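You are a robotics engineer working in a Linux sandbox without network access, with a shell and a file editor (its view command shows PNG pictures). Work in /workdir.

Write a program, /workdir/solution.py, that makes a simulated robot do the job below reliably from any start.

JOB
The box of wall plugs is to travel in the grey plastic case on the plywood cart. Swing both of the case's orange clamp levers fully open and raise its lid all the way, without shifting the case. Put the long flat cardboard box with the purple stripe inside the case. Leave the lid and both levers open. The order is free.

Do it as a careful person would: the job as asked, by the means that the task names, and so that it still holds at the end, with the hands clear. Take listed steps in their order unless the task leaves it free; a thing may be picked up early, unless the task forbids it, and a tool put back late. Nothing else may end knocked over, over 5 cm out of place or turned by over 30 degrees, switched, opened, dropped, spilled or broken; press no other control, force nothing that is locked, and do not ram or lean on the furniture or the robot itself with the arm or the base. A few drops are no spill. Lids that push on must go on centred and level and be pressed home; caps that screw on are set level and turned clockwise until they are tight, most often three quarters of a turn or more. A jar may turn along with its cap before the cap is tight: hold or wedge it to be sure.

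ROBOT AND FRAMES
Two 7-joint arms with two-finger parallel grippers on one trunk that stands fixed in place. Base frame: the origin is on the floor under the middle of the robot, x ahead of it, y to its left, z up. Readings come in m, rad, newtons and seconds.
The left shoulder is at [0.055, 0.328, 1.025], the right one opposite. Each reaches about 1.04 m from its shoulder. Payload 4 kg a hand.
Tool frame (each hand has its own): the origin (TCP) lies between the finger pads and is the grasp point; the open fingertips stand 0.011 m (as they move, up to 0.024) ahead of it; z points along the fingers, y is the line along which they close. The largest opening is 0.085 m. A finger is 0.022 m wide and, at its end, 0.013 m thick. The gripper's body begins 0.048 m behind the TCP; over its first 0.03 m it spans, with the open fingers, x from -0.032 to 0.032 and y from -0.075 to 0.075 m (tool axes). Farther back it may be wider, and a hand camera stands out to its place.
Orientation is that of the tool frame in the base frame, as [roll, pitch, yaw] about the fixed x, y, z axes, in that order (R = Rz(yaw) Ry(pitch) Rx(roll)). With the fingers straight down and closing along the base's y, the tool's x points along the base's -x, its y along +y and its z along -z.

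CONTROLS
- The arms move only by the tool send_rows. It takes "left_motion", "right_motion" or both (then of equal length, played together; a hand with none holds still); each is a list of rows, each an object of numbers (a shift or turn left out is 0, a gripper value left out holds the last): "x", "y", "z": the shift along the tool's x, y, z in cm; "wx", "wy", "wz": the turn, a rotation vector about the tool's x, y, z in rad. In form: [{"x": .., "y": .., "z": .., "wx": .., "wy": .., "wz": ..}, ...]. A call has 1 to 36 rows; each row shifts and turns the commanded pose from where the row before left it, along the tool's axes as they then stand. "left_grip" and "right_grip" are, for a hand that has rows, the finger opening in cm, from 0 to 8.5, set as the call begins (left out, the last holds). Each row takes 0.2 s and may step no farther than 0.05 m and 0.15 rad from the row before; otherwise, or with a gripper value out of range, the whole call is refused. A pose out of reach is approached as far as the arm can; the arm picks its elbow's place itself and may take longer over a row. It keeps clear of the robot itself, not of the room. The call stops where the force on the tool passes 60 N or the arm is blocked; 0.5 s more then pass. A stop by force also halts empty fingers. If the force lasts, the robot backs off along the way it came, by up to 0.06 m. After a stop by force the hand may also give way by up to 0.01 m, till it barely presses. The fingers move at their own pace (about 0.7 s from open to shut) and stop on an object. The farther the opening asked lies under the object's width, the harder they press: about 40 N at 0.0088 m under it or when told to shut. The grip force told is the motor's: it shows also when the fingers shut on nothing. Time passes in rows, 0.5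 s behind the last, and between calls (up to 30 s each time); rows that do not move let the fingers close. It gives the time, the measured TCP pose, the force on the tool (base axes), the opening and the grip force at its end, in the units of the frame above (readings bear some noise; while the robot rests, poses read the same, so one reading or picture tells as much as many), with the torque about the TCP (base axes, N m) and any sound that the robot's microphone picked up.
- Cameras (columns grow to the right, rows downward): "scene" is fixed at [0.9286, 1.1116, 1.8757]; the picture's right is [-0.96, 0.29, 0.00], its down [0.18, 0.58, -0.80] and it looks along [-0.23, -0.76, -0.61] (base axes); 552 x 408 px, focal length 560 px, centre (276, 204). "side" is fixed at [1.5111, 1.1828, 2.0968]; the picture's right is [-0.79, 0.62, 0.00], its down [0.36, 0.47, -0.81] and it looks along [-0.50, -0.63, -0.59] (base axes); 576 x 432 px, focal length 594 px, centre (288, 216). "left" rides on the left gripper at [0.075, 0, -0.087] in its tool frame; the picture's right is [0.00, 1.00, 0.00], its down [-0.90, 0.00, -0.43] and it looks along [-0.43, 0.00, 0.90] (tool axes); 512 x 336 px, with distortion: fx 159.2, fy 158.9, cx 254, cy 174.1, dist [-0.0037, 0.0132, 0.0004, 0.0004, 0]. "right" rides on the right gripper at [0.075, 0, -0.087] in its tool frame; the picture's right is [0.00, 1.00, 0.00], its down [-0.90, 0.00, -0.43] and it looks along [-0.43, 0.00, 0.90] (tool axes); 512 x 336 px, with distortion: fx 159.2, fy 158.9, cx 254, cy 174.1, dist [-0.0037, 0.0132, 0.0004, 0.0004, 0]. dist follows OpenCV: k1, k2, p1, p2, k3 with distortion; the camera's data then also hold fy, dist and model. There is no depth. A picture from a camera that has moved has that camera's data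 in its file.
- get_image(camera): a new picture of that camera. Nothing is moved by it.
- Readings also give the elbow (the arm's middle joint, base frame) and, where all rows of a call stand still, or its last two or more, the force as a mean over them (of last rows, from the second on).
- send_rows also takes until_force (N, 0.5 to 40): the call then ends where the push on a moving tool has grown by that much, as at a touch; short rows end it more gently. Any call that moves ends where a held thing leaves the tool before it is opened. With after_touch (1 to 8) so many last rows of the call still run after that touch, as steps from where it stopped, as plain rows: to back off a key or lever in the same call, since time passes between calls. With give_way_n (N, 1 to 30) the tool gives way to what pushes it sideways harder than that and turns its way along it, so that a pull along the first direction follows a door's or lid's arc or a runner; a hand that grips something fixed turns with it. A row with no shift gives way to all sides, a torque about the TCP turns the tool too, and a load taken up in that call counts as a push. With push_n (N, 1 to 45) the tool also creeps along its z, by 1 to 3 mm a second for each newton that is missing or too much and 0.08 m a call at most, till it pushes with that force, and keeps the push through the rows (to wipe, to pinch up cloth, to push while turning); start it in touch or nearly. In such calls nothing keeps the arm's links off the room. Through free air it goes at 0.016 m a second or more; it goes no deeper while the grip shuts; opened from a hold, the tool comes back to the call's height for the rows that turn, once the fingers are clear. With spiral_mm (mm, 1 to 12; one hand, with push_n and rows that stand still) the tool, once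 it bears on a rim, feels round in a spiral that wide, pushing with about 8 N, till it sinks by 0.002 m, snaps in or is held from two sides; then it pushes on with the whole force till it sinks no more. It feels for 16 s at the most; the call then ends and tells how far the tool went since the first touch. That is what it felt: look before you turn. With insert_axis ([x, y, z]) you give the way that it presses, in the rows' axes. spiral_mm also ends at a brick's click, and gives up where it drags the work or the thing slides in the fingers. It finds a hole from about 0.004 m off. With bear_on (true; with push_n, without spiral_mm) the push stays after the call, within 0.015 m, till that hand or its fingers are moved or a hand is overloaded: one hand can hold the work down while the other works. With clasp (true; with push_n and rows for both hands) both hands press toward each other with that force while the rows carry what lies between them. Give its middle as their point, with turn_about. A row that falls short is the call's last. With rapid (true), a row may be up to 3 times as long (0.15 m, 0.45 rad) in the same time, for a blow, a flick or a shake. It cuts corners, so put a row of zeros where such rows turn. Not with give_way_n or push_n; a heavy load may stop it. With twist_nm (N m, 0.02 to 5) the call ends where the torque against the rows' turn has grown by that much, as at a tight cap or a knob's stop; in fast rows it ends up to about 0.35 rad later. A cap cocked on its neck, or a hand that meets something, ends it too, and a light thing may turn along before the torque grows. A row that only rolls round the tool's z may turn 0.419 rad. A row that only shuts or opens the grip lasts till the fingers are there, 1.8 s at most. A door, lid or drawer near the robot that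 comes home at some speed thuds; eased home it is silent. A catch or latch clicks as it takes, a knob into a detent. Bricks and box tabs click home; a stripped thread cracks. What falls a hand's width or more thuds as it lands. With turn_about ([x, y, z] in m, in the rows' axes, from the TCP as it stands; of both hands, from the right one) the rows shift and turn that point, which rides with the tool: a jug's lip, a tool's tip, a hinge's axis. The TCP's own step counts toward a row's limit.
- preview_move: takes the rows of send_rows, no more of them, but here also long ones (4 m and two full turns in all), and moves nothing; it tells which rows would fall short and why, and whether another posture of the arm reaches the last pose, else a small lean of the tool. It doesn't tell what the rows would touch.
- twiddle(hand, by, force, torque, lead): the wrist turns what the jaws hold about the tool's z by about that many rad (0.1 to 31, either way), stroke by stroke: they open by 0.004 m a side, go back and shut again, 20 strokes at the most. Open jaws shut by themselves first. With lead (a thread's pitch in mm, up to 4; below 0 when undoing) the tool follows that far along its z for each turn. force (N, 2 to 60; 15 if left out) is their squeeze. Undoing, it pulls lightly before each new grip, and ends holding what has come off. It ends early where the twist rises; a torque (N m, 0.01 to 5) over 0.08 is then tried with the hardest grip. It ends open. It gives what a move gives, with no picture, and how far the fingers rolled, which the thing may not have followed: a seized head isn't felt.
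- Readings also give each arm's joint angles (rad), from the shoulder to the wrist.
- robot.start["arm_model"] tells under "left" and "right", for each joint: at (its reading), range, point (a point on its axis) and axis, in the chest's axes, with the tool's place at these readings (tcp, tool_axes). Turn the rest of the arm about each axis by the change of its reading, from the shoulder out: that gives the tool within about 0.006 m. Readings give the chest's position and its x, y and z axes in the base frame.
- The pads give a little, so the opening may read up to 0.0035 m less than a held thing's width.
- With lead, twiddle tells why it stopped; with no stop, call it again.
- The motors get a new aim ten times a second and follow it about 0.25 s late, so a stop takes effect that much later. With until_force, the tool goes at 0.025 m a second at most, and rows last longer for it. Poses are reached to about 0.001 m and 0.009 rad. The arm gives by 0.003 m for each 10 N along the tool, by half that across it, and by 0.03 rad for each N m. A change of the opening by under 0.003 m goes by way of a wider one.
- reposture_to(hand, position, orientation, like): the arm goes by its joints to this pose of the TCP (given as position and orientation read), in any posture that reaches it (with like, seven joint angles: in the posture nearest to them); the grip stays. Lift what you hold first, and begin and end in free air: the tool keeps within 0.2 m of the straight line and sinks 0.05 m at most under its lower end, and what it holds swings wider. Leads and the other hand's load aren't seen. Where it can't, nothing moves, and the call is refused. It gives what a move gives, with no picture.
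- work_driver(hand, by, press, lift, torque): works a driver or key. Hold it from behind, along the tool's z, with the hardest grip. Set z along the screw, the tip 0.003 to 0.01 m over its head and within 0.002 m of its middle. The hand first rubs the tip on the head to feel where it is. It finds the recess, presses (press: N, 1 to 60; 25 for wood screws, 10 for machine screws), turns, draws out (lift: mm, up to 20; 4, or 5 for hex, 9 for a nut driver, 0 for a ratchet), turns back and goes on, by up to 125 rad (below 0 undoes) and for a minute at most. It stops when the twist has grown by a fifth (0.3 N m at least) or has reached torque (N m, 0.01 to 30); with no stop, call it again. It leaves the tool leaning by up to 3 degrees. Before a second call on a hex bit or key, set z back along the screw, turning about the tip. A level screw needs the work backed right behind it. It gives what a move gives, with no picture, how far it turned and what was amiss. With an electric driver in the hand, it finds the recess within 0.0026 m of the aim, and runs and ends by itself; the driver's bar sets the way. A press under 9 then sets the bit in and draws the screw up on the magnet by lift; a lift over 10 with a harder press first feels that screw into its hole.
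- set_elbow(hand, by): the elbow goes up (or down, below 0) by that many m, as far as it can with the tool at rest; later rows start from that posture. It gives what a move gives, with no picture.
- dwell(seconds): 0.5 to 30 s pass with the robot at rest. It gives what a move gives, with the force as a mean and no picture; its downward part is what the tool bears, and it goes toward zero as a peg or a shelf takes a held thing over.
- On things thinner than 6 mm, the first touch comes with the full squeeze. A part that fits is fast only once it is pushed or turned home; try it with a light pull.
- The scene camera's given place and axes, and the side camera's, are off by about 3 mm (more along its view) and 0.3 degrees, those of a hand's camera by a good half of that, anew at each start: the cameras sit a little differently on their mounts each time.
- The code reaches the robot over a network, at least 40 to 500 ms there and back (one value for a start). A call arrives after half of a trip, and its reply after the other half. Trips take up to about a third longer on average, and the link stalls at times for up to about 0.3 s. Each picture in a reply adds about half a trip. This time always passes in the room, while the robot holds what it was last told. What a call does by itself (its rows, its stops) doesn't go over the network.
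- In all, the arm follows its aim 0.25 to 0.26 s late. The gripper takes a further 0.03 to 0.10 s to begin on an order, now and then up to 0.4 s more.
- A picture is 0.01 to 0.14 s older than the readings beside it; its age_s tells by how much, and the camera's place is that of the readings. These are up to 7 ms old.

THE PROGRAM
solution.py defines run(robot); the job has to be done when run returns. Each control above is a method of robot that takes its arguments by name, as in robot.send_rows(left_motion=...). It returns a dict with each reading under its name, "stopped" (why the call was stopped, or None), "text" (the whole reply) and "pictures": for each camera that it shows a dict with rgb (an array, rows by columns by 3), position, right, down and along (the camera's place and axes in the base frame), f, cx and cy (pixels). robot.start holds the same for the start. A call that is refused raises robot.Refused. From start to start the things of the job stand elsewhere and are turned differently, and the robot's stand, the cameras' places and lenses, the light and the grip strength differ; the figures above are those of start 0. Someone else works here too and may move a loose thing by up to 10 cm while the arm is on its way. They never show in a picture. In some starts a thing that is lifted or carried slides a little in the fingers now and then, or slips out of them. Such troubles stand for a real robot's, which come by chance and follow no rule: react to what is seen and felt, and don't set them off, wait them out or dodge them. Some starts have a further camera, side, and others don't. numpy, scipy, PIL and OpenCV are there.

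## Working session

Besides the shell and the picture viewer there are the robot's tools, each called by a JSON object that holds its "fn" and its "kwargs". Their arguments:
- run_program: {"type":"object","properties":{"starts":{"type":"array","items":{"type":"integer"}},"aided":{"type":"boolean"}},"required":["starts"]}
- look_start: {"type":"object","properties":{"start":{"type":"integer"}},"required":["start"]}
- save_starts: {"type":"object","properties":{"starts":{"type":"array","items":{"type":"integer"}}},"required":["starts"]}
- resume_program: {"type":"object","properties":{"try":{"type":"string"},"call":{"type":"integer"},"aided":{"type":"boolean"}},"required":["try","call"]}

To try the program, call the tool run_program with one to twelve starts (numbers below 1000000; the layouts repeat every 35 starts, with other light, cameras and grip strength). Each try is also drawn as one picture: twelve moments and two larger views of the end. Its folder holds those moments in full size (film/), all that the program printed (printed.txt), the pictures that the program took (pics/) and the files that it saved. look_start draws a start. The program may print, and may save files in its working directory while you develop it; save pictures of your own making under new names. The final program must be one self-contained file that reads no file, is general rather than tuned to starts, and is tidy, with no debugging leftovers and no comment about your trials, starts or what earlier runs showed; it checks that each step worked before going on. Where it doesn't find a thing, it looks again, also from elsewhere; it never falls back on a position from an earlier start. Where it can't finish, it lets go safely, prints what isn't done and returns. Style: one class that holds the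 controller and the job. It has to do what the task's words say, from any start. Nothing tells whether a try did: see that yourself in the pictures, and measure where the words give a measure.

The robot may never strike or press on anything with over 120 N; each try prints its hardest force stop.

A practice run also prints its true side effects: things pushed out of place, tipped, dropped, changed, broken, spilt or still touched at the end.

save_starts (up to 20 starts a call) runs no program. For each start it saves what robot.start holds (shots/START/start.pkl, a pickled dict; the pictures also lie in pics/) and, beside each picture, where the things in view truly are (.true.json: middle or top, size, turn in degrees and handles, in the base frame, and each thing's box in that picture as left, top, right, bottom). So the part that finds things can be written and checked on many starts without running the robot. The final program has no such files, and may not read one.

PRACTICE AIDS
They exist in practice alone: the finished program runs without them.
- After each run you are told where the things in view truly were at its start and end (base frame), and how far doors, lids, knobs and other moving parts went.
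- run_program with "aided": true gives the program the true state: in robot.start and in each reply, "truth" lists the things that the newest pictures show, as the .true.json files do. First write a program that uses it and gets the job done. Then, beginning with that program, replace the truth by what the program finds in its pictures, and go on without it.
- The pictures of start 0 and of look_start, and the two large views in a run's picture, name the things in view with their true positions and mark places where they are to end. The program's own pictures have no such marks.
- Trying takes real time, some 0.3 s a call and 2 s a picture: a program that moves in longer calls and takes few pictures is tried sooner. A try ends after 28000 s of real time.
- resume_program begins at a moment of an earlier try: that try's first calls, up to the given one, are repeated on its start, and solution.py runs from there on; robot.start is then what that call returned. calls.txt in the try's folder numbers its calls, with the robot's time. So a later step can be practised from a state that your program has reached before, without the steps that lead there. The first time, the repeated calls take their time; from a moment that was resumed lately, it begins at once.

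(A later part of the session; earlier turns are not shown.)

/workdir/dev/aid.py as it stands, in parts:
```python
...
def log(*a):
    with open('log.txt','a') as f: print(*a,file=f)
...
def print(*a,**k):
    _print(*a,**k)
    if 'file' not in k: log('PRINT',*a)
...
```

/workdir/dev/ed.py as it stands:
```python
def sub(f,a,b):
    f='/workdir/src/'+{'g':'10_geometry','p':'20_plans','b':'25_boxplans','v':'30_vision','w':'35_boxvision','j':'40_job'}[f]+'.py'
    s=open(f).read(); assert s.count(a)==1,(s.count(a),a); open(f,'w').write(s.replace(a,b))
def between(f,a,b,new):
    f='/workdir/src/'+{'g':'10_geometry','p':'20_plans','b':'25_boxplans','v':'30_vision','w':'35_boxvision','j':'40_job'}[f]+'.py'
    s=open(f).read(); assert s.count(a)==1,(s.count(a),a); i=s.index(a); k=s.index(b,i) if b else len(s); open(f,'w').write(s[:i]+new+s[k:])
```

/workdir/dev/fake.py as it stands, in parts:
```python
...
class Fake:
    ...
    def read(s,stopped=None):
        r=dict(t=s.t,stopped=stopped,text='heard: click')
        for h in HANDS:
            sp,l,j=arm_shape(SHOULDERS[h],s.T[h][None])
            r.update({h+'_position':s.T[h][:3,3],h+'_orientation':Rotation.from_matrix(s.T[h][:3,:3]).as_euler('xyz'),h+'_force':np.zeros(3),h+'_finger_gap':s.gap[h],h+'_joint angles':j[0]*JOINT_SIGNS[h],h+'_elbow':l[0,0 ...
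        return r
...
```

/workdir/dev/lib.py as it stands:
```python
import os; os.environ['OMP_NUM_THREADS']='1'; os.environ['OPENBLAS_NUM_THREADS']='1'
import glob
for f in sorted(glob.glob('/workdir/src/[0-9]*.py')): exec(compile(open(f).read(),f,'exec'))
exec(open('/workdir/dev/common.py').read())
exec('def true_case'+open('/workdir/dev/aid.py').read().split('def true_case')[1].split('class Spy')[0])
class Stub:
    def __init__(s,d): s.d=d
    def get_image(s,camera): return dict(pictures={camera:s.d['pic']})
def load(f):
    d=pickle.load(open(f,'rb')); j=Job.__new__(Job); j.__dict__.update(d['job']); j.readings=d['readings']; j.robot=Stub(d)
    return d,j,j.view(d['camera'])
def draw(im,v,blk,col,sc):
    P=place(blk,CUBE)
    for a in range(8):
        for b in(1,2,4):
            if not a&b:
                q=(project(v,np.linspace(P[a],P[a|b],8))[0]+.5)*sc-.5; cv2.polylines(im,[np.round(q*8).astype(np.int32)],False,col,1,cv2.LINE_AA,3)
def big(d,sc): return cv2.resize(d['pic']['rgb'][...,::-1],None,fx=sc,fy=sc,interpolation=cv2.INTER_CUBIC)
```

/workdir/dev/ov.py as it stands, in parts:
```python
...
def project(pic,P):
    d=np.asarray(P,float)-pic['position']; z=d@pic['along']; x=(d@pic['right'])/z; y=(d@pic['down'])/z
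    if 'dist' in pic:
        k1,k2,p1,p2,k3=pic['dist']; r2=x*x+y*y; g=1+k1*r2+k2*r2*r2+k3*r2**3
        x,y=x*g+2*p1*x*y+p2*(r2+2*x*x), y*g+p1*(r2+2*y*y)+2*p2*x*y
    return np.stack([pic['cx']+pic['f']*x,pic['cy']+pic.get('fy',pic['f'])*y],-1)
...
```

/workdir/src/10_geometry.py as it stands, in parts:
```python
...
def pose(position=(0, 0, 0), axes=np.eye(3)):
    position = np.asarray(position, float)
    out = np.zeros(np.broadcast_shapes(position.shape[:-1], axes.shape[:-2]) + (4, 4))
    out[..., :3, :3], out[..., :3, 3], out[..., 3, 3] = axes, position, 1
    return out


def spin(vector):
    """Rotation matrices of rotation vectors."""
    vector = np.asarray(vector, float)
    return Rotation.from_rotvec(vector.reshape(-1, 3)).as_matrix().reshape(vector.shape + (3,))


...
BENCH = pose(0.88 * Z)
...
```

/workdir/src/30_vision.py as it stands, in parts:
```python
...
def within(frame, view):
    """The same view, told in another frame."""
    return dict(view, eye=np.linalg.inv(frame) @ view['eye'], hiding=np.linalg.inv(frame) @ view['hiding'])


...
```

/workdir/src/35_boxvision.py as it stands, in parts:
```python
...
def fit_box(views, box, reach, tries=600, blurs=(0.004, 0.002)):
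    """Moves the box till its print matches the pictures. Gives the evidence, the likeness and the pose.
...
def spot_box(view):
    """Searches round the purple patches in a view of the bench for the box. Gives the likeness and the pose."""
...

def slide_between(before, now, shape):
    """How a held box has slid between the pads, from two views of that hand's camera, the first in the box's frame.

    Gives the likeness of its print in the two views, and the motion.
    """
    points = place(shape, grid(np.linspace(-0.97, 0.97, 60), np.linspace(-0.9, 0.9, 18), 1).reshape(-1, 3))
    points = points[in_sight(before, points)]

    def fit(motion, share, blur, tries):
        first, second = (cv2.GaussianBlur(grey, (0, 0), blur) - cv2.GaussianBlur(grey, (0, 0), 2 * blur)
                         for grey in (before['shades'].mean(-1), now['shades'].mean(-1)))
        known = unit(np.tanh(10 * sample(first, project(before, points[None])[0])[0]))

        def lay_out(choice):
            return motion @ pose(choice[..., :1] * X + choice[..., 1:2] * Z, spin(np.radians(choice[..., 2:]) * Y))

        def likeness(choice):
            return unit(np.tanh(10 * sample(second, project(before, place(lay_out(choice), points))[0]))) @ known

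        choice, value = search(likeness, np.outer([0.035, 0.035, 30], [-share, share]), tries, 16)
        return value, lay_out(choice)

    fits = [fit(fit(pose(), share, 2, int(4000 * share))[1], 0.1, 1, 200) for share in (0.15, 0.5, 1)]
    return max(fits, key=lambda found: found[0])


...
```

{"fn": "run_program", "kwargs": {"starts": [1,2,3,4,6,7,10,11,13,14,15,18], "aided": true}}

```text
start 1: the program ran to its end; ended at 119 s after 50 calls; force stops 0; side effects: case elec lid was not taken as far as it goes; picture: runs/030_start1/film.png
truly, at the start (base frame, m): wiring case first catch middle [0.508, -0.14, 0.959], turned to 0.0 degrees (shut 0.0, open 80.0); wiring case second catch middle [0.685, -0.263, 0.959], turned to 0.0 degrees (shut 0.0, open 80.0); wiring case lid middle [0.675, -0.089, 0.978], turned to -0.0 degrees (shut 0.0, open 105.0); wall plug box middle [0.86, 0.407, 1.026], turned 175.0 degrees; cover cap bag middle [0.524, 0.38, 0.974]; hinge pack middle [0.511, 0.373, 0.921], turned -139.0 degrees; fittings carton middle [0.555, 0.322, 0.929], turned -139.0 degrees; lid middle [0.659, 0.317, 1.08], turned -135.0 degrees; shelf pin bag middle [0.543, 0.224, 0.901]; hand wipe tub middle [0.659, 0.317, 0.982], turned -135.0 degrees; wiring case middle [0.675, -0.088, 0.922], turned -35.0 degrees; spirit level middle [0.576, 0.654, 0.914], turned -132.0 degrees
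truly, at the end (base frame, m): wiring case first catch middle [0.508, -0.14, 0.959], turned to 0.0 degrees (shut 0.0, open 80.0); wiring case second catch middle [0.685, -0.263, 0.959], turned to 0.0 degrees (shut 0.0, open 80.0); wiring case lid middle [0.675, -0.089, 0.978], turned to -0.0 degrees (shut 0.0, open 105.0); wall plug box middle [0.765, 0.378, 1.022], turned 164.0 degrees; lid middle [0.659, 0.317, 1.08], turned -135.0 degrees; hand wipe tub middle [0.659, 0.317, 0.982], turned -135.0 degrees; cover cap bag middle [0.524, 0.38, 0.974]; hinge pack middle [0.511, 0.373, 0.921], turned -139.0 degrees; fittings carton middle [0.555, 0.322, 0.929], turned -139.0 degrees; wall plug tub middle [0.859, 0.393, 0.942], turned -95.0 degrees; wall plug middle [0.672, 0.544, 0.885], turned -85.0 degrees; plastic cup middle [0.788, 0.555, 0.914], turned -135.0 degrees; wall plug refill middle [0.898, 0.389, 0.936], turned -95.0 degrees; wall plug middle [0.827, 0.438, 0.887], turned 80.0 degrees; wall plug middle [0.844, 0.436, 0.887], turned -95.0 degrees; wall plug middle [0.857, 0.394, 0.887], turned -99.0 degrees
truly, parts that move: wiring case first catch turns from 0 (shut) to 80 (open) degrees: 0 at the start, 0 to 0 on the way, 0 at the end; wiring case second catch turns from 0 (shut) to 80 (open) degrees: 0 at the start, 0 to 0 on the way, 0 at the end; wiring case lid turns from 0 (shut) to 105 (open) degrees: -0 at the start, -0 to -0 on the way, -0 at the end

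start 2: the program ran to its end; ended at 125 s after 51 calls; force stops 0; side effects: case elec lid was not taken as far as it goes; picture: runs/030_start2/film.png
truly, at the start (base frame, m): wiring case first catch middle [0.783, -0.239, 0.959], turned to 0.0 degrees (shut 0.0, open 80.0); wiring case second catch middle [0.926, -0.076, 0.959], turned to 0.0 degrees (shut 0.0, open 80.0); wiring case lid middle [0.752, -0.067, 0.978], turned to -0.0 degrees (shut 0.0, open 105.0); wall plug box middle [0.896, 0.443, 1.026], turned 175.0 degrees; cover cap bag middle [0.559, 0.415, 0.974]; hinge pack middle [0.546, 0.408, 0.921], turned -139.0 degrees; fittings carton middle [0.59, 0.357, 0.929], turned -139.0 degrees; shelf pin bag middle [0.578, 0.259, 0.901]; lid middle [0.694, 0.352, 1.08], turned -135.0 degrees; hand wipe tub middle [0.694, 0.352, 0.982], turned -135.0 degrees
truly, at the end (base frame, m): wiring case first catch middle [0.783, -0.239, 0.959], turned to 0.0 degrees (shut 0.0, open 80.0); wiring case second catch middle [0.926, -0.076, 0.959], turned to 0.0 degrees (shut 0.0, open 80.0); wiring case lid middle [0.752, -0.067, 0.978], turned to -0.0 degrees (shut 0.0, open 105.0); wall plug box middle [0.778, 0.451, 1.017], turned -173.0 degrees; lid middle [0.694, 0.352, 1.08], turned -135.0 degrees; cover cap bag middle [0.559, 0.415, 0.974]; hand wipe tub middle [0.694, 0.352, 0.982], turned -135.0 degrees; hinge pack middle [0.546, 0.408, 0.921], turned -139.0 degrees; spirit level middle [0.612, 0.689, 0.914], turned -132.0 degrees; wall plug middle [0.707, 0.58, 0.885], turned -85.0 degrees; fittings carton middle [0.59, 0.357, 0.929], turned -139.0 degrees; plastic cup middle [0.824, 0.59, 0.914], turned -135.0 degrees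; wall plug middle [0.844, 0.474, 0.887], turned 80.0 degrees; wall plug middle [0.84, 0.433, 0.887], turned 83.0 degrees; wall plug tub middle [0.894, 0.428, 0.942], turned -95.0 degrees; shelf pin bag middle [0.578, 0.259, 0.901]
truly, parts that move: wiring case first catch turns from 0 (shut) to 80 (open) degrees: 0 at the start, 0 to 0 on the way, 0 at the end; wiring case second catch turns from 0 (shut) to 80 (open) degrees: 0 at the start, 0 to 0 on the way, 0 at the end; wiring case lid turns from 0 (shut) to 105 (open) degrees: -0 at the start, -0 to -0 on the way, -0 at the end

start 3: the program ran to its end; ended at 125 s after 55 calls; force stops 0; side effects: case elec lid was not taken as far as it goes; picture: runs/030_start3/film.png
truly, at the start (base frame, m): wiring case first catch middle [0.526, -0.13, 0.959], turned to 0.0 degrees (shut 0.0, open 80.0); wiring case second catch middle [0.679, -0.283, 0.959], turned to 0.0 degrees (shut 0.0, open 80.0); wiring case lid middle [0.699, -0.109, 0.978], turned to -0.0 degrees (shut 0.0, open 105.0); wall plug box middle [0.896, 0.372, 1.026], turned 175.0 degrees; cover cap bag middle [0.559, 0.345, 0.974]; hinge pack middle [0.546, 0.338, 0.921], turned -139.0 degrees; fittings carton middle [0.59, 0.286, 0.929], turned -139.0 degrees; lid middle [0.694, 0.281, 1.08], turned -135.0 degrees; shelf pin bag middle [0.578, 0.189, 0.901]; hand wipe tub middle [0.694, 0.281, 0.982], turned -135.0 degrees; spirit level middle [0.612, 0.619, 0.914], turned -132.0 degrees
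truly, at the end (base frame, m): wiring case first catch middle [0.526, -0.13, 0.959], turned to 0.0 degrees (shut 0.0, open 80.0); wiring case second catch middle [0.679, -0.283, 0.959], turned to 0.0 degrees (shut 0.0, open 80.0); wiring case lid middle [0.699, -0.109, 0.978], turned to -0.0 degrees (shut 0.0, open 105.0); wall plug box middle [0.789, 0.197, 0.907], turned -158.0 degrees; hand wipe tub middle [0.705, 0.294, 0.982], turned -129.0 degrees; plastic packer middle [0.778, 0.156, 0.883], turned -120.0 degrees; lid middle [0.705, 0.294, 1.08], turned -129.0 degrees; shelf pin bag middle [0.578, 0.189, 0.901]; fittings carton middle [0.59, 0.286, 0.929], turned -139.0 degrees; hanger screw middle [0.919, 0.169, 0.884], turned -30.0 degrees; wall plug middle [0.854, 0.318, 0.887], turned 79.0 degrees; wall plug middle [0.872, 0.316, 0.887], turned -95.0 degrees; cover cap bag middle [0.559, 0.345, 0.974]; wall plug middle [0.889, 0.315, 0.887], turned 78.0 degrees; hinge pack middle [0.546, 0.338, 0.921], turned -139.0 degrees; wall plug middle [0.858, 0.359, 0.887], turned 91.0 degrees
truly, parts that move: wiring case first catch turns from 0 (shut) to 80 (open) degrees: 0 at the start, 0 to 0 on the way, 0 at the end; wiring case second catch turns from 0 (shut) to 80 (open) degrees: 0 at the start, 0 to 0 on the way, 0 at the end; wiring case lid turns from 0 (shut) to 105 (open) degrees: -0 at the start, -0 to -0 on the way, -0 at the end; drill driver chuck turns from 0 (shut) to 360 (open) degrees: -0 at the start, -0 to -0 on the way, -0 at the end

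start 4: the program ran to its end; ended at 121 s after 51 calls; force stops 0; side effects: case elec lid was not taken as far as it goes; picture: runs/030_start4/film.png
truly, at the start (base frame, m): wiring case first catch middle [0.551, -0.065, 0.959], turned to 0.0 degrees (shut 0.0, open 80.0); wiring case second catch middle [0.696, -0.226, 0.959], turned to 0.0 degrees (shut 0.0, open 80.0); wiring case lid middle [0.726, -0.054, 0.978], turned to -0.0 degrees (shut 0.0, open 105.0); wall plug box middle [0.896, 0.443, 1.026], turned 175.0 degrees; cover cap bag middle [0.559, 0.415, 0.974]; hinge pack middle [0.546, 0.408, 0.921], turned -139.0 degrees; fittings carton middle [0.59, 0.357, 0.929], turned -139.0 degrees; shelf pin bag middle [0.578, 0.259, 0.901]; lid middle [0.694, 0.352, 1.08], turned -135.0 degrees; hand wipe tub middle [0.694, 0.352, 0.982], turned -135.0 degrees
truly, at the end (base frame, m): wiring case first catch middle [0.551, -0.065, 0.959], turned to 0.0 degrees (shut 0.0, open 80.0); wiring case second catch middle [0.696, -0.226, 0.959], turned to 0.0 degrees (shut 0.0, open 80.0); wiring case lid middle [0.726, -0.054, 0.978], turned to -0.0 degrees (shut 0.0, open 105.0); wall plug box middle [0.826, 0.258, 0.947], turned 139.0 degrees; lid middle [0.694, 0.352, 1.08], turned -135.0 degrees; hand wipe tub middle [0.694, 0.352, 0.982], turned -135.0 degrees; cover cap bag middle [0.559, 0.415, 0.974]; fittings carton middle [0.59, 0.357, 0.929], turned -139.0 degrees; wall plug tub middle [0.894, 0.428, 0.942], turned -95.0 degrees; hinge pack middle [0.546, 0.408, 0.921], turned -139.0 degrees; wall plug middle [0.854, 0.389, 0.887], turned 79.0 degrees; wall plug middle [0.858, 0.43, 0.887], turned 91.0 degrees; wall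 plug refill middle [0.933, 0.424, 0.936], turned -95.0 degrees; wall plug middle [0.872, 0.386, 0.887], turned -95.0 degrees; wall plug middle [0.874, 0.429, 0.887], turned -92.0 degrees; plastic packer middle [0.778, 0.226, 0.883], turned -120.0 degrees
truly, parts that move: wiring case first catch turns from 0 (shut) to 80 (open) degrees: 0 at the start, 0 to 0 on the way, 0 at the end; wiring case second catch turns from 0 (shut) to 80 (open) degrees: 0 at the start, 0 to 0 on the way, 0 at the end; wiring case lid turns from 0 (shut) to 105 (open) degrees: -0 at the start, -0 to -0 on the way, -0 at the end; drill driver chuck turns from 0 (shut) to 360 (open) degrees: -0 at the start, -0 to -0 on the way, -0 at the end

start 6: the program ran to its end; ended at 111 s after 50 calls; force stops 0; side effects: case elec lid was not taken as far as it goes; picture: runs/030_start6/film.png
truly, at the start (base frame, m): wiring case first catch middle [0.81, 0.113, 0.959], turned to 0.0 degrees (shut 0.0, open 80.0); wiring case second catch middle [0.675, -0.056, 0.959], turned to 0.0 degrees (shut 0.0, open 80.0); wiring case lid middle [0.85, -0.057, 0.978], turned to -0.0 degrees (shut 0.0, open 105.0); wall plug box middle [0.931, 0.407, 1.026], turned 175.0 degrees; cover cap bag middle [0.595, 0.38, 0.974]; hinge pack middle [0.581, 0.373, 0.921], turned -139.0 degrees; fittings carton middle [0.626, 0.322, 0.929], turned -139.0 degrees; shelf pin bag middle [0.613, 0.224, 0.901]; lid middle [0.73, 0.317, 1.08], turned -135.0 degrees; hand wipe tub middle [0.73, 0.317, 0.982], turned -135.0 degrees
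truly, at the end (base frame, m): wiring case first catch middle [0.81, 0.113, 0.959], turned to 0.0 degrees (shut 0.0, open 80.0); wiring case second catch middle [0.675, -0.056, 0.959], turned to 0.0 degrees (shut 0.0, open 80.0); wiring case lid middle [0.85, -0.057, 0.978], turned to -0.0 degrees (shut 0.0, open 105.0); wall plug box middle [0.808, 0.44, 1.016], turned 176.0 degrees; lid middle [0.73, 0.317, 1.08], turned -135.0 degrees; cover cap bag middle [0.595, 0.38, 0.974]; hand wipe tub middle [0.73, 0.317, 0.982], turned -135.0 degrees; spirit level middle [0.647, 0.654, 0.914], turned -132.0 degrees; hinge pack middle [0.581, 0.373, 0.921], turned -139.0 degrees; wall plug middle [0.742, 0.544, 0.885], turned -85.0 degrees; fittings carton middle [0.626, 0.322, 0.929], turned -139.0 degrees; plastic cup middle [0.859, 0.555, 0.914], turned -135.0 degrees; wall plug middle [0.875, 0.397, 0.887], turned 83.0 degrees; wall plug tub middle [0.93, 0.392, 0.942], turned -95.0 degrees
truly, parts that move: wiring case first catch turns from 0 (shut) to 80 (open) degrees: 0 at the start, 0 to 0 on the way, 0 at the end; wiring case second catch turns from 0 (shut) to 80 (open) degrees: 0 at the start, 0 to 0 on the way, 0 at the end; wiring case lid turns from 0 (shut) to 105 (open) degrees: -0 at the start, -0 to -0 on the way, -0 at the end

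start 7: the program ran to its end; ended at 158 s after 69 calls; force stops 0; side effects: case elec was pushed out of place; plug box is still touched; case elec lid was not taken as far as it goes; picture: runs/030_start7/film.png
truly, at the start (base frame, m): wiring case first catch middle [0.571, -0.142, 0.959], turned to 0.0 degrees (shut 0.0, open 80.0); wiring case second catch middle [0.699, -0.317, 0.959], turned to 0.0 degrees (shut 0.0, open 80.0); wiring case lid middle [0.745, -0.148, 0.978], turned to -0.0 degrees (shut 0.0, open 105.0); wall plug box middle [0.931, 0.337, 1.026], turned 175.0 degrees; cover cap bag middle [0.595, 0.309, 0.974]; hinge pack middle [0.581, 0.302, 0.921], turned -139.0 degrees; fittings carton middle [0.626, 0.251, 0.929], turned -139.0 degrees; lid middle [0.73, 0.246, 1.08], turned -135.0 degrees; shelf pin bag middle [0.613, 0.153, 0.901]; wiring case middle [0.746, -0.148, 0.922], turned -54.0 degrees; hand wipe tub middle [0.73, 0.246, 0.982], turned -135.0 degrees; spirit level middle [0.647, 0.583, 0.914], turned -132.0 degrees
truly, at the end (base frame, m): wiring case first catch middle [0.528, -0.25, 0.959], turned to 0.0 degrees (shut 0.0, open 80.0); wiring case second catch middle [0.702, -0.379, 0.959], turned to 0.0 degrees (shut 0.0, open 80.0); wiring case lid middle [0.697, -0.204, 0.978], turned to -0.0 degrees (shut 0.0, open 105.0); wall plug box middle [0.208, 0.573, 1.376], turned -130.0 degrees
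truly, parts that move: wiring case first catch turns from 0 (shut) to 80 (open) degrees: 0 at the start, 0 to 0 on the way, 0 at the end; wiring case second catch turns from 0 (shut) to 80 (open) degrees: 0 at the start, 0 to 0 on the way, 0 at the end; wiring case lid turns from 0 (shut) to 105 (open) degrees: -0 at the start, -0 to -0 on the way, -0 at the end; drill driver chuck turns from 0 (shut) to 360 (open) degrees: -0 at the start, -0 to -0 on the way, -0 at the end; sander switch slides from 0 (shut) to 14 (open) mm: 0 at the start, 0 to 0 on the way, 0 at the end; sander battery release key turns from 0 (shut) to 12 (open) degrees: -0 at the start, -0 to -0 on the way, -0 at the end

start 10: the program ran to its end; ended at 118 s after 53 calls; force stops 1, the hardest at 62 N; side effects: wipes was pushed out of place; cart stray2 was pushed out of place; wipes/cap is still touched; case elec lid was not taken as far as it goes; picture: runs/030_start10/film.png
truly, at the start (base frame, m): wiring case first catch middle [0.772, 0.028, 0.959], turned to 0.0 degrees (shut 0.0, open 80.0); wiring case second catch middle [0.618, -0.124, 0.959], turned to 0.0 degrees (shut 0.0, open 80.0); wiring case lid middle [0.791, -0.145, 0.978], turned to -0.0 degrees (shut 0.0, open 105.0); wall plug box middle [0.896, 0.372, 1.026], turned 175.0 degrees; cover cap bag middle [0.559, 0.345, 0.974]; hinge pack middle [0.546, 0.338, 0.921], turned -139.0 degrees; fittings carton middle [0.59, 0.286, 0.929], turned -139.0 degrees; lid middle [0.694, 0.281, 1.08], turned -135.0 degrees; shelf pin bag middle [0.578, 0.189, 0.901]; hand wipe tub middle [0.694, 0.281, 0.982], turned -135.0 degrees; spirit level middle [0.612, 0.619, 0.914], turned -132.0 degrees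; wall plug middle [0.707, 0.509, 0.885], turned -85.0 degrees
truly, at the end (base frame, m): wiring case first catch middle [0.772, 0.028, 0.959], turned to 0.0 degrees (shut 0.0, open 80.0); wiring case second catch middle [0.618, -0.124, 0.959], turned to 0.0 degrees (shut 0.0, open 80.0); wiring case lid middle [0.791, -0.145, 0.978], turned to -0.0 degrees (shut 0.0, open 105.0); wall plug box middle [0.808, 0.212, 0.906], turned -156.0 degrees; lid middle [0.726, 0.243, 1.084], turned -152.0 degrees; hand wipe tub middle [0.705, 0.277, 0.995], turned -152.0 degrees; plastic packer middle [0.778, 0.156, 0.883], turned -120.0 degrees; hanger screw middle [0.897, 0.192, 0.884], turned -35.0 degrees; wall plug middle [0.838, 0.319, 0.887], turned 86.0 degrees; wall plug middle [0.854, 0.318, 0.887], turned 79.0 degrees; wall plug middle [0.872, 0.316, 0.887], turned -95.0 degrees; wall plug middle [0.889, 0.315, 0.887], turned 78.0 degrees; wall plug tub middle [0.894, 0.357, 0.942], turned -95.0 degrees; hanger screw middle [0.955, 0.177, 0.884], turned -105.0 degrees; shelf pin bag middle [0.578, 0.188, 0.901]; wall plug middle [0.84, 0.362, 0.887], turned 83.0 degrees
truly, parts that move: wiring case first catch turns from 0 (shut) to 80 (open) degrees: 0 at the start, 0 to 0 on the way, 0 at the end; wiring case second catch turns from 0 (shut) to 80 (open) degrees: 0 at the start, 0 to 0 on the way, 0 at the end; wiring case lid turns from 0 (shut) to 105 (open) degrees: -0 at the start, -0 to -0 on the way, -0 at the end

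start 11: the program ran to its end; ended at 148 s after 58 calls; force stops 0; side effects: case elec lid was not taken as far as it goes; picture: runs/030_start11/film.png
truly, at the start (base frame, m): wiring case first catch middle [0.822, 0.129, 0.959], turned to 0.0 degrees (shut 0.0, open 80.0); wiring case second catch middle [0.678, -0.032, 0.959], turned to 0.0 degrees (shut 0.0, open 80.0); wiring case lid middle [0.852, -0.043, 0.978], turned to -0.0 degrees (shut 0.0, open 105.0); wall plug box middle [0.931, 0.407, 1.026], turned 175.0 degrees; cover cap bag middle [0.595, 0.38, 0.974]; hinge pack middle [0.581, 0.373, 0.921], turned -139.0 degrees; fittings carton middle [0.626, 0.322, 0.929], turned -139.0 degrees; shelf pin bag middle [0.613, 0.224, 0.901]; lid middle [0.73, 0.317, 1.08], turned -135.0 degrees; hand wipe tub middle [0.73, 0.317, 0.982], turned -135.0 degrees
truly, at the end (base frame, m): wiring case first catch middle [0.822, 0.129, 0.959], turned to -0.0 degrees (shut 0.0, open 80.0); wiring case second catch middle [0.678, -0.032, 0.959], turned to 0.0 degrees (shut 0.0, open 80.0); wiring case lid middle [0.852, -0.043, 0.978], turned to -0.0 degrees (shut 0.0, open 105.0); wall plug box middle [0.772, 0.218, 0.905], turned 44.0 degrees; hand wipe tub middle [0.73, 0.317, 0.982], turned -135.0 degrees; plastic packer middle [0.813, 0.191, 0.883], turned -121.0 degrees; lid middle [0.73, 0.317, 1.08], turned -135.0 degrees; shelf pin bag middle [0.614, 0.224, 0.901]; fittings carton middle [0.626, 0.322, 0.929], turned -139.0 degrees; hanger screw middle [0.926, 0.219, 0.884], turned -35.0 degrees; cover cap bag middle [0.595, 0.38, 0.974]; wall plug middle [0.873, 0.354, 0.887], turned 86.0 degrees; wall plug middle [0.889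, 0.353, 0.887], turned 79.0 degrees; hinge pack middle [0.581, 0.373, 0.921], turned -139.0 degrees; wall plug middle [0.908, 0.351, 0.887], turned -95.0 degrees; wall plug middle [0.924, 0.35, 0.887], turned 78.0 degrees
truly, parts that move: wiring case first catch turns from 0 (shut) to 80 (open) degrees: 0 at the start, 0 to 0 on the way, -0 at the end; wiring case second catch turns from 0 (shut) to 80 (open) degrees: 0 at the start, 0 to 0 on the way, 0 at the end; wiring case lid turns from 0 (shut) to 105 (open) degrees: -0 at the start, -0 to -0 on the way, -0 at the end; drill driver chuck turns from 0 (shut) to 360 (open) degrees: -0 at the start, -0 to -0 on the way, -0 at the end

start 13: the program ran to its end; ended at 133 s after 56 calls; force stops 0; side effects: wipes/cap is still touched; case elec lid was not taken as far as it goes; picture: runs/030_start13/film.png
truly, at the start (base frame, m): wiring case first catch middle [0.734, -0.261, 0.959], turned to 0.0 degrees (shut 0.0, open 80.0); wiring case second catch middle [0.902, -0.126, 0.959], turned to 0.0 degrees (shut 0.0, open 80.0); wiring case lid middle [0.732, -0.087, 0.978], turned to -0.0 degrees (shut 0.0, open 105.0); wall plug box middle [0.86, 0.407, 1.026], turned 175.0 degrees; cover cap bag middle [0.524, 0.38, 0.974]; hinge pack middle [0.511, 0.373, 0.921], turned -139.0 degrees; fittings carton middle [0.555, 0.322, 0.929], turned -139.0 degrees; lid middle [0.659, 0.317, 1.08], turned -135.0 degrees; shelf pin bag middle [0.543, 0.224, 0.901]; hand wipe tub middle [0.659, 0.317, 0.982], turned -135.0 degrees; spirit level middle [0.576, 0.654, 0.914], turned -132.0 degrees; wall plug middle [0.672, 0.544, 0.885], turned -85.0 degrees
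truly, at the end (base frame, m): wiring case first catch middle [0.734, -0.261, 0.959], turned to 0.0 degrees (shut 0.0, open 80.0); wiring case second catch middle [0.902, -0.126, 0.959], turned to 0.0 degrees (shut 0.0, open 80.0); wiring case lid middle [0.732, -0.087, 0.978], turned to -0.0 degrees (shut 0.0, open 105.0); wall plug box middle [0.819, 0.232, 0.905], turned 159.0 degrees; hand wipe tub middle [0.661, 0.315, 0.984], turned -135.0 degrees; lid middle [0.663, 0.313, 1.081], turned -135.0 degrees; plastic packer middle [0.778, 0.174, 0.883], turned -113.0 degrees; hanger screw middle [0.877, 0.249, 0.884], turned -20.0 degrees; wall plug middle [0.802, 0.354, 0.887], turned 86.0 degrees; wall plug middle [0.818, 0.353, 0.887], turned 79.0 degrees; wall plug middle [0.837, 0.351, 0.887], turned -95.0 degrees; wall plug middle [0.854, 0.35, 0.887], turned 78.0 degrees; wall plug tub middle [0.859, 0.392, 0.942], turned -95.0 degrees; wall plug middle [0.805, 0.397, 0.887], turned 83.0 degrees; wall plug middle [0.823, 0.394, 0.887], turned 91.0 degrees; hanger screw middle [0.919, 0.212, 0.884], turned -105.0 degrees
truly, parts that move: wiring case first catch turns from 0 (shut) to 80 (open) degrees: 0 at the start, 0 to 0 on the way, 0 at the end; wiring case second catch turns from 0 (shut) to 80 (open) degrees: 0 at the start, 0 to 0 on the way, 0 at the end; wiring case lid turns from 0 (shut) to 105 (open) degrees: -0 at the start, -0 to -0 on the way, -0 at the end; drill driver chuck turns from 0 (shut) to 360 (open) degrees: -0 at the start, -0 to -0 on the way, -0 at the end

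start 14: the program ran to its end; ended at 112 s after 50 calls; force stops 0; side effects: case elec lid was not taken as far as it goes; picture: runs/030_start14/film.png
truly, at the start (base frame, m): wiring case first catch middle [0.511, -0.136, 0.959], turned to 0.0 degrees (shut 0.0, open 80.0); wiring case second catch middle [0.651, -0.3, 0.959], turned to 0.0 degrees (shut 0.0, open 80.0); wiring case lid middle [0.685, -0.129, 0.978], turned to -0.0 degrees (shut 0.0, open 105.0); wall plug box middle [0.896, 0.372, 1.026], turned 175.0 degrees; cover cap bag middle [0.559, 0.345, 0.974]; hinge pack middle [0.546, 0.338, 0.921], turned -139.0 degrees; fittings carton middle [0.59, 0.286, 0.929], turned -139.0 degrees; lid middle [0.694, 0.281, 1.08], turned -135.0 degrees; shelf pin bag middle [0.578, 0.189, 0.901]; hand wipe tub middle [0.694, 0.281, 0.982], turned -135.0 degrees; spirit level middle [0.612, 0.619, 0.914], turned -132.0 degrees; wiring case middle [0.686, -0.129, 0.922], turned -50.0 degrees; wall plug middle [0.707, 0.509, 0.885], turned -85.0 degrees
truly, at the end (base frame, m): wiring case first catch middle [0.511, -0.136, 0.959], turned to 0.0 degrees (shut 0.0, open 80.0); wiring case second catch middle [0.651, -0.3, 0.959], turned to 0.0 degrees (shut 0.0, open 80.0); wiring case lid middle [0.685, -0.129, 0.978], turned to -0.0 degrees (shut 0.0, open 105.0); wall plug box middle [0.838, 0.359, 1.025], turned 160.0 degrees; lid middle [0.694, 0.281, 1.08], turned -135.0 degrees; hand wipe tub middle [0.694, 0.281, 0.982], turned -135.0 degrees; cover cap bag middle [0.559, 0.345, 0.974]; wall plug middle [0.707, 0.509, 0.885], turned -85.0 degrees; plastic cup middle [0.824, 0.52, 0.914], turned -135.0 degrees; hinge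 pack middle [0.546, 0.338, 0.921], turned -139.0 degrees; wall plug tub middle [0.894, 0.357, 0.942], turned -95.0 degrees; spirit level middle [0.612, 0.619, 0.914], turned -132.0 degrees; fittings carton middle [0.59, 0.286, 0.929], turned -139.0 degrees; wall plug refill middle [0.939, 0.353, 0.938], turned -95.0 degrees; wall plug middle [0.874, 0.358, 0.887], turned -92.0 degrees; wall plug middle [0.891, 0.358, 0.887], turned -99.0 degrees
truly, parts that move: wiring case first catch turns from 0 (shut) to 80 (open) degrees: 0 at the start, 0 to 0 on the way, 0 at the end; wiring case second catch turns from 0 (shut) to 80 (open) degrees: 0 at the start, 0 to 0 on the way, 0 at the end; wiring case lid turns from 0 (shut) to 105 (open) degrees: -0 at the start, -0 to -0 on the way, -0 at the end

start 15: the program ran to its end; ended at 116 s after 50 calls; force stops 0; side effects: case elec lid was not taken as far as it goes; picture: runs/030_start15/film.png
truly, at the start (base frame, m): wiring case first catch middle [0.552, -0.086, 0.959], turned to 0.0 degrees (shut 0.0, open 80.0); wiring case second catch middle [0.705, -0.238, 0.959], turned to 0.0 degrees (shut 0.0, open 80.0); wiring case lid middle [0.726, -0.065, 0.978], turned to -0.0 degrees (shut 0.0, open 105.0); wall plug box middle [0.896, 0.443, 1.026], turned 175.0 degrees; cover cap bag middle [0.559, 0.415, 0.974]; hinge pack middle [0.546, 0.408, 0.921], turned -139.0 degrees; fittings carton middle [0.59, 0.357, 0.929], turned -139.0 degrees; shelf pin bag middle [0.578, 0.259, 0.901]; lid middle [0.694, 0.352, 1.08], turned -135.0 degrees; hand wipe tub middle [0.694, 0.352, 0.982], turned -135.0 degrees
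truly, at the end (base frame, m): wiring case first catch middle [0.552, -0.086, 0.959], turned to 0.0 degrees (shut 0.0, open 80.0); wiring case second catch middle [0.705, -0.238, 0.959], turned to 0.0 degrees (shut 0.0, open 80.0); wiring case lid middle [0.726, -0.065, 0.978], turned to -0.0 degrees (shut 0.0, open 105.0); wall plug box middle [0.762, 0.484, 1.012], turned -138.0 degrees; lid middle [0.694, 0.352, 1.08], turned -135.0 degrees; cover cap bag middle [0.559, 0.415, 0.974]; hand wipe tub middle [0.694, 0.352, 0.982], turned -135.0 degrees; hinge pack middle [0.546, 0.408, 0.921], turned -139.0 degrees; spirit level middle [0.612, 0.689, 0.914], turned -132.0 degrees; wall plug middle [0.707, 0.58, 0.885], turned -85.0 degrees; fittings carton middle [0.59, 0.357, 0.929], turned -139.0 degrees; plastic cup middle [0.824, 0.59, 0.914], turned -135.0 degrees; wall plug tub middle [0.895, 0.428, 0.942], turned -95.0 degrees; wall plug middle [0.896, 0.471, 0.887], turned 83.0 degrees; hanger screw middle [0.841, 0.714, 0.884], turned 25.0 degrees; wall plug refill middle [0.932, 0.424, 0.936], turned -95.0 degrees
truly, parts that move: wiring case first catch turns from 0 (shut) to 80 (open) degrees: 0 at the start, 0 to 0 on the way, 0 at the end; wiring case second catch turns from 0 (shut) to 80 (open) degrees: 0 at the start, 0 to 0 on the way, 0 at the end; wiring case lid turns from 0 (shut) to 105 (open) degrees: -0 at the start, -0 to -0 on the way, -0 at the end

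start 18: the program ran to its end; ended at 131 s after 55 calls; force stops 0; side effects: case elec lid was not taken as far as it goes; picture: runs/030_start18/film.png
truly, at the start (base frame, m): wiring case first catch middle [0.603, -0.236, 0.959], turned to 0.0 degrees (shut 0.0, open 80.0); wiring case second catch middle [0.762, -0.382, 0.959], turned to 0.0 degrees (shut 0.0, open 80.0); wiring case lid middle [0.775, -0.208, 0.978], turned to -0.0 degrees (shut 0.0, open 105.0); wall plug box middle [0.896, 0.372, 1.026], turned 175.0 degrees; cover cap bag middle [0.559, 0.345, 0.974]; hinge pack middle [0.546, 0.338, 0.921], turned -139.0 degrees; fittings carton middle [0.59, 0.286, 0.929], turned -139.0 degrees; lid middle [0.694, 0.281, 1.08], turned -135.0 degrees; shelf pin bag middle [0.578, 0.189, 0.901]; hand wipe tub middle [0.694, 0.281, 0.982], turned -135.0 degrees; spirit level middle [0.612, 0.619, 0.914], turned -132.0 degrees
truly, at the end (base frame, m): wiring case first catch middle [0.603, -0.236, 0.959], turned to 0.0 degrees (shut 0.0, open 80.0); wiring case second catch middle [0.762, -0.382, 0.959], turned to 0.0 degrees (shut 0.0, open 80.0); wiring case lid middle [0.775, -0.208, 0.978], turned to -0.0 degrees (shut 0.0, open 105.0); wall plug box middle [0.839, 0.331, 1.023], turned 177.0 degrees; lid middle [0.694, 0.281, 1.08], turned -135.0 degrees; hand wipe tub middle [0.694, 0.281, 0.982], turned -135.0 degrees; wall plug tub middle [0.894, 0.357, 0.942], turned -95.0 degrees; wall plug refill middle [0.932, 0.354, 0.936], turned -95.0 degrees; wall plug middle [0.874, 0.358, 0.887], turned -92.0 degrees; wall plug middle [0.892, 0.358, 0.887], turned -99.0 degrees; wall plug middle [0.879, 0.401, 0.887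], turned -95.0 degrees; wall plug middle [0.896, 0.401, 0.887], turned 83.0 degrees; cover cap bag middle [0.559, 0.345, 0.974]; plastic cup middle [0.824, 0.52, 0.914], turned -135.0 degrees; hanger screw middle [0.891, 0.184, 0.884], turned -35.0 degrees; plastic packer middle [0.778, 0.156, 0.883], turned -120.0 degrees
truly, parts that move: wiring case first catch turns from 0 (shut) to 80 (open) degrees: 0 at the start, 0 to 0 on the way, 0 at the end; wiring case second catch turns from 0 (shut) to 80 (open) degrees: 0 at the start, 0 to 0 on the way, 0 at the end; wiring case lid turns from 0 (shut) to 105 (open) degrees: -0 at the start, -0 to -0 on the way, -0 at the end
```

```bash
cd /workdir && nproc && cat > dev/v14.py <<'E'
exec(open('/workdir/dev/lib.py').read())
import sys,time
from multiprocessing import Pool
def scenes():
    out=[]
    for run in sorted(glob.glob('/workdir/runs/030_*'),key=lambda d:int(d.split('start')[-1])):
        L=[l.split() for l in open(run+'/log.txt') if l.startswith('  pic') and 'shots' in l]
        cur=[]
        for p in L:
            cur.append(run+'/p%02d_%s.pkl'%(int(p[1]),p[2]))
            if sum('left' in c[-10:] or 'right' in c[-10:] for c in cur)==2: out.append(cur); cur=[]
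    return out
def err(B,t):
    e=1000*(B[:3,3]+0.88*Z-t['centre']); yaw=(np.degrees(np.arctan2(B[1,0],B[0,0]))-t['yaw']+90)%180-90
    tilt=np.degrees(np.arccos(abs(B[2,2]))); tt=min(t['tilt'],180-t['tilt'])
    return '%3.0f %3.0f %3.0f y%3.0f t%3.0f'%(*e,yaw,tilt-tt)
def one(fs):
    V=[within(BENCH,load(f)[2]) for f in fs]; t=load(fs[-1])[0]['truth']['wall plug box']
    s='%s %s tilt %3d |'%(fs[0].split('start')[1][:6],np.round(t['centre'],2),t['tilt'])
    for v in V[:1]+V[-2:-1]:
        l,B=spot_box(v); s+=' %.2f %s |'%(l,err(B,t))
    t0=time.time(); l,B=measure_box(V[-2:]); s+=' %.2f %s %.0fs'%(l,err(B,t),time.time()-t0)
    return s
if __name__=='__main__':
    with Pool(4) as p: print('\n'.join(p.map(one,scenes(),1)))
E
python - <<'E'
import sys; sys.path.insert(0,'/workdir/dev')
from ed import *
sub('w',"def slide_between",'''def measure_box(views):
    """The likeness and the pose of the box, however it lies, from two views of the bench."""
    likeness, guess = max((spot_box(view) for view in views), key=lambda found: found[0])
    if likeness < 0.5:
        return likeness, guess
    rolls = pose(axes=spin(np.outer(np.arange(4) * np.pi / 4, X)))
    fits = [fit_box(views, guess @ roll, [0.06, 0.015, 0.02, 0.02, 10, 25, 25], 1500, (0.006, 0.003)) for roll in rolls]
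    return fit_box(views, max(fits, key=lambda fit: fit[0])[2], [0.008, 0.004, 0.004, 0.004, 3, 6, 10], 400, (0.003, 0.002))[1:]


def slide_between''')
E
time python dev/v14.py
```

```text
2
1/p02_ [0.86 0.41 1.03] tilt   0 | 0.93   1  28 -23 y  3 t 81 | 0.94   5   6  -6 y -3 t  8 | 0.93   0  -0   2 y  0 t  9 20s
1/p07_ [0.84 0.42 1.02] tilt   7 | 0.93   1  65 -47 y-10 t 74 | 0.94  27  22 -47 y -5 t 14 | 0.91   1   2   3 y  0 t -1 21s
1/p12_ [0.76 0.38 1.02] tilt  17 | 0.79   5 194 -135 y -0 t 59 | 0.81  49  14 -50 y -0 t  6 | 0.80   2   3   6 y  0 t -1 17s
2/p02_ [0.9  0.44 1.03] tilt   0 | 0.91  -5  16 -12 y  2 t  3 | 0.95  12  10 -20 y -2 t 17 | 0.95   0   2  -3 y  0 t  3 17s
2/p07_ [0.84 0.43 1.02] tilt   9 | 0.92  -4  17 -12 y -2 t -1 | 0.93  18   6 -41 y  0 t  3 | 0.90  -0   3  -3 y  1 t -1 20s
2/p12_ [0.78 0.45 1.02] tilt  14 | 0.77 -15  93 -82 y 22 t 74 | 0.82   5   7  -8 y  2 t -4 | 0.81   3   3  -1 y -0 t -0 18s
3/p02_ [0.9  0.37 1.03] tilt   0 | 0.90  25  23 -35 y -9 t 10 | 0.96  10   6 -19 y -3 t 19 | 0.96  -1  -1   2 y -0 t  2 18s
3/p07_ [0.84 0.38 1.02] tilt   9 | 0.87  53  77 -94 y-10 t -4 | 0.95   7   6 -23 y -2 t  2 | 0.91  -0  -1   1 y  0 t -0 19s
3/p12_ [0.79 0.2  0.91] tilt   0 | 0.92  37  53 -87 y -4 t 19 | 0.95   6   4 -13 y -1 t 12 | 0.91   3  -4  -2 y -0 t  9 16s
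4/p02_ [0.9  0.44 1.03] tilt   0 | 0.92  26  45 -36 y -8 t 81 | 0.93   9   3 -21 y -3 t 11 | 0.93  -1  -2  -4 y  0 t  4 18s
4/p07_ [0.87 0.46 1.02] tilt   7 | 0.93  12  34 -23 y  5 t 73 | 0.95   2   2  -9 y -1 t -3 | 0.95   1   0  -4 y  0 t -1 17s
4/p12_ [0.83 0.26 0.95] tilt  35 | 0.92  26  27 -38 y-15 t-16 | 0.92  28   7 -90 y -7 t-20 | 0.94   2  -1  -6 y  0 t -1 16s
6/p02_ [0.93 0.41 1.03] tilt   0 | 0.93 -14 -20 -41 y -4 t 19 | 0.90   7   5 -18 y -4 t 15 | 0.92  -2   1  -1 y  0 t  4 20s
6/p07_ [0.87 0.42 1.02] tilt   9 | 0.94 -12 -14 -28 y -2 t 12 | 0.91  10  12 -25 y -6 t -4 | 0.92  -3   1   0 y  0 t -0 19s
6/p12_ [0.81 0.44 1.02] tilt  12 | 0.95 -62 -54 -133 y -9 t  8 | 0.94   0   4  -4 y -1 t  3 | 0.93  -1   2  -1 y  0 t  0 19s
7/p02_ [0.93 0.34 1.03] tilt   0 | 0.94  -3  26 -25 y  6 t  6 | 0.95  13   5 -26 y -2 t 21 | 0.95   1  -2  -3 y  0 t  5 19s
7/p07_ [0.88 0.36 1.02] tilt   9 | 0.95  -0  13 -10 y  3 t  3 | 0.95  14   7 -36 y -2 t  6 | 0.92   0  -2  -2 y  1 t -0 18s
7/p12_ [0.84 0.1  0.91] tilt 176 | 0.00 -836 -105 -27 y -6 t -4 | 0.00 -836 -105 -27 y -6 t -4 | 0.00 -836 -105 -27 y -6 t -4 0s
7/p17_ [0.21 0.57 1.38] tilt 173 | 0.00 -208 -573 -496 y-50 t -7 | 0.00 -208 -573 -496 y-50 t -7 | 0.00 -208 -573 -496 y-50 t -7 0s
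10/p02 [0.9  0.37 1.03] tilt   0 | 0.89  -9 -11 -20 y -3 t  8 | 0.93  11   7 -19 y -3 t  9 | 0.93   1   1  -2 y -0 t  3 20s
10/p07 [0.86 0.32 1.02] tilt   7 | 0.87  -5 -10 -15 y -1 t  3 | 0.93  10  13 -20 y -4 t 12 | 0.91   0  -1  -4 y  0 t  1 18s
10/p12 [0.81 0.21 0.91] tilt   4 | 0.88 -26 -37 -55 y -1 t  7 | 0.96   6   1 -15 y  1 t  4 | 0.92   6  -2  -7 y  0 t  7 18s
11/p02 [0.93 0.41 1.03] tilt   0 | 0.92 -10 -16 -13 y -5 t  5 | 0.96  12  11 -22 y -2 t 16 | 0.93   0  -0  -5 y  0 t  4 19s
11/p07 [0.89 0.42 1.02] tilt   8 | 0.92  -9 -14 -12 y -4 t  5 | 0.95  17  10 -37 y -4 t 11 | 0.94   0  -1  -6 y  1 t -1 18s
11/p12 [0.77 0.22 0.9 ] tilt  90 | 0.00 -772 -218 -25 y-44 t-90 | 0.91  13  16 -50 y -1 t-78 | 0.36   2  -2  -7 y  1 t -6 16s
13/p02 [0.86 0.41 1.03] tilt   0 | 0.94 -15  29 -38 y  5 t  8 | 0.96   6   4  -4 y -5 t  8 | 0.91   2  -2   4 y -0 t  4 20s
13/p07 [0.81 0.41 1.02] tilt   8 | 0.93 -18  25 -35 y  2 t 10 | 0.94   5   1  -6 y -2 t -1 | 0.95  -0   0   8 y -0 t -0 20s
13/p12 [0.82 0.23 0.9 ] tilt 171 | 0.00 -819 -232 -25 y 21 t -9 | 0.00 -819 -232 -25 y 21 t -9 | 0.00 -819 -232 -25 y 21 t -9 0s
14/p02 [0.9  0.37 1.03] tilt   0 | 0.89  -2  34 -26 y -6 t 81 | 0.95   7   6 -11 y -4 t  8 | 0.95   2   1   0 y -0 t  2 21s
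14/p07 [0.85 0.35 1.02] tilt   8 | 0.90  -2  32 -25 y -6 t 75 | 0.92   8   5 -19 y -4 t -1 | 0.94   2   1   0 y -0 t -1 18s
14/p12 [0.84 0.36 1.02] tilt  95 | 0.00 -838 -359 -145 y 20 t-85 | 0.92  48  28 -94 y -9 t-67 | 0.38 126 -109 -206 y 18 t-57 19s
15/p02 [0.9  0.44 1.03] tilt   0 | 0.91  72  71 -75 y-10 t 11 | 0.94  11   8 -19 y -4 t 10 | 0.94   1   0  -0 y  0 t  2 20s
15/p07 [0.85 0.44 1.02] tilt   8 | 0.88  66  65 -67 y-16 t  0 | 0.94  11   5 -20 y -4 t -2 | 0.86   2   0  -1 y  0 t  0 21s
15/p12 [0.76 0.48 1.01] tilt  14 | 0.76 103 137 -118 y  3 t -0 | 0.95   1  11 -15 y -0 t -1 | 0.91   3   2  -2 y  0 t -0 18s
18/p02 [0.9  0.37 1.03] tilt   0 | 0.91   3  45 -27 y  5 t 81 | 0.93   7   7 -14 y -4 t 10 | 0.94  -2   1   3 y -0 t  3 18s
18/p07 [0.86 0.34 1.02] tilt   7 | 0.89  -0 102 -62 y-15 t 71 | 0.93  33  24 -58 y -1 t 11 | 0.92  -2   1   2 y  1 t -1 10s
18/p12 [0.84 0.33 1.02] tilt   9 | 0.90   2  35 -23 y  4 t 73 | 0.94  20  10 -39 y -3 t  7 | 0.89  -1   2   1 y  0 t -1 9s
real	3m38.432s
user	7m1.243s
sys	0m3.538s
```

```bash
cd /workdir && cat > dev/v15.py <<'E'
import sys; sys.path.insert(0,'/workdir/dev')
from v14 import *
rows=[]
for fs in scenes():
    if not any(fs[0].split('start')[1].startswith(k) for k in sys.argv[1:]): continue
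    row=[]
    for f in fs[:1]+fs[-2:]:
        d,j,v=load(f); t=load(fs[-1])[0]['truth']['wall plug box']; c=project(v,np.array([t['centre']]))[0][0]
        im=cv2.getRectSubPix(d['pic']['rgb'],(200,160),(float(c[0]),float(c[1]))); row.append(cv2.resize(im,None,fx=1.6,fy=1.6,interpolation=cv2.INTER_CUBIC))
    rows.append(np.hstack(row))
cv2.imwrite('/workdir/view/drops.png',np.vstack(rows)[...,::-1])
E
python dev/v15.py 7/p12 11/p12 13/p12 14/p12
```

```text
(no output)
```

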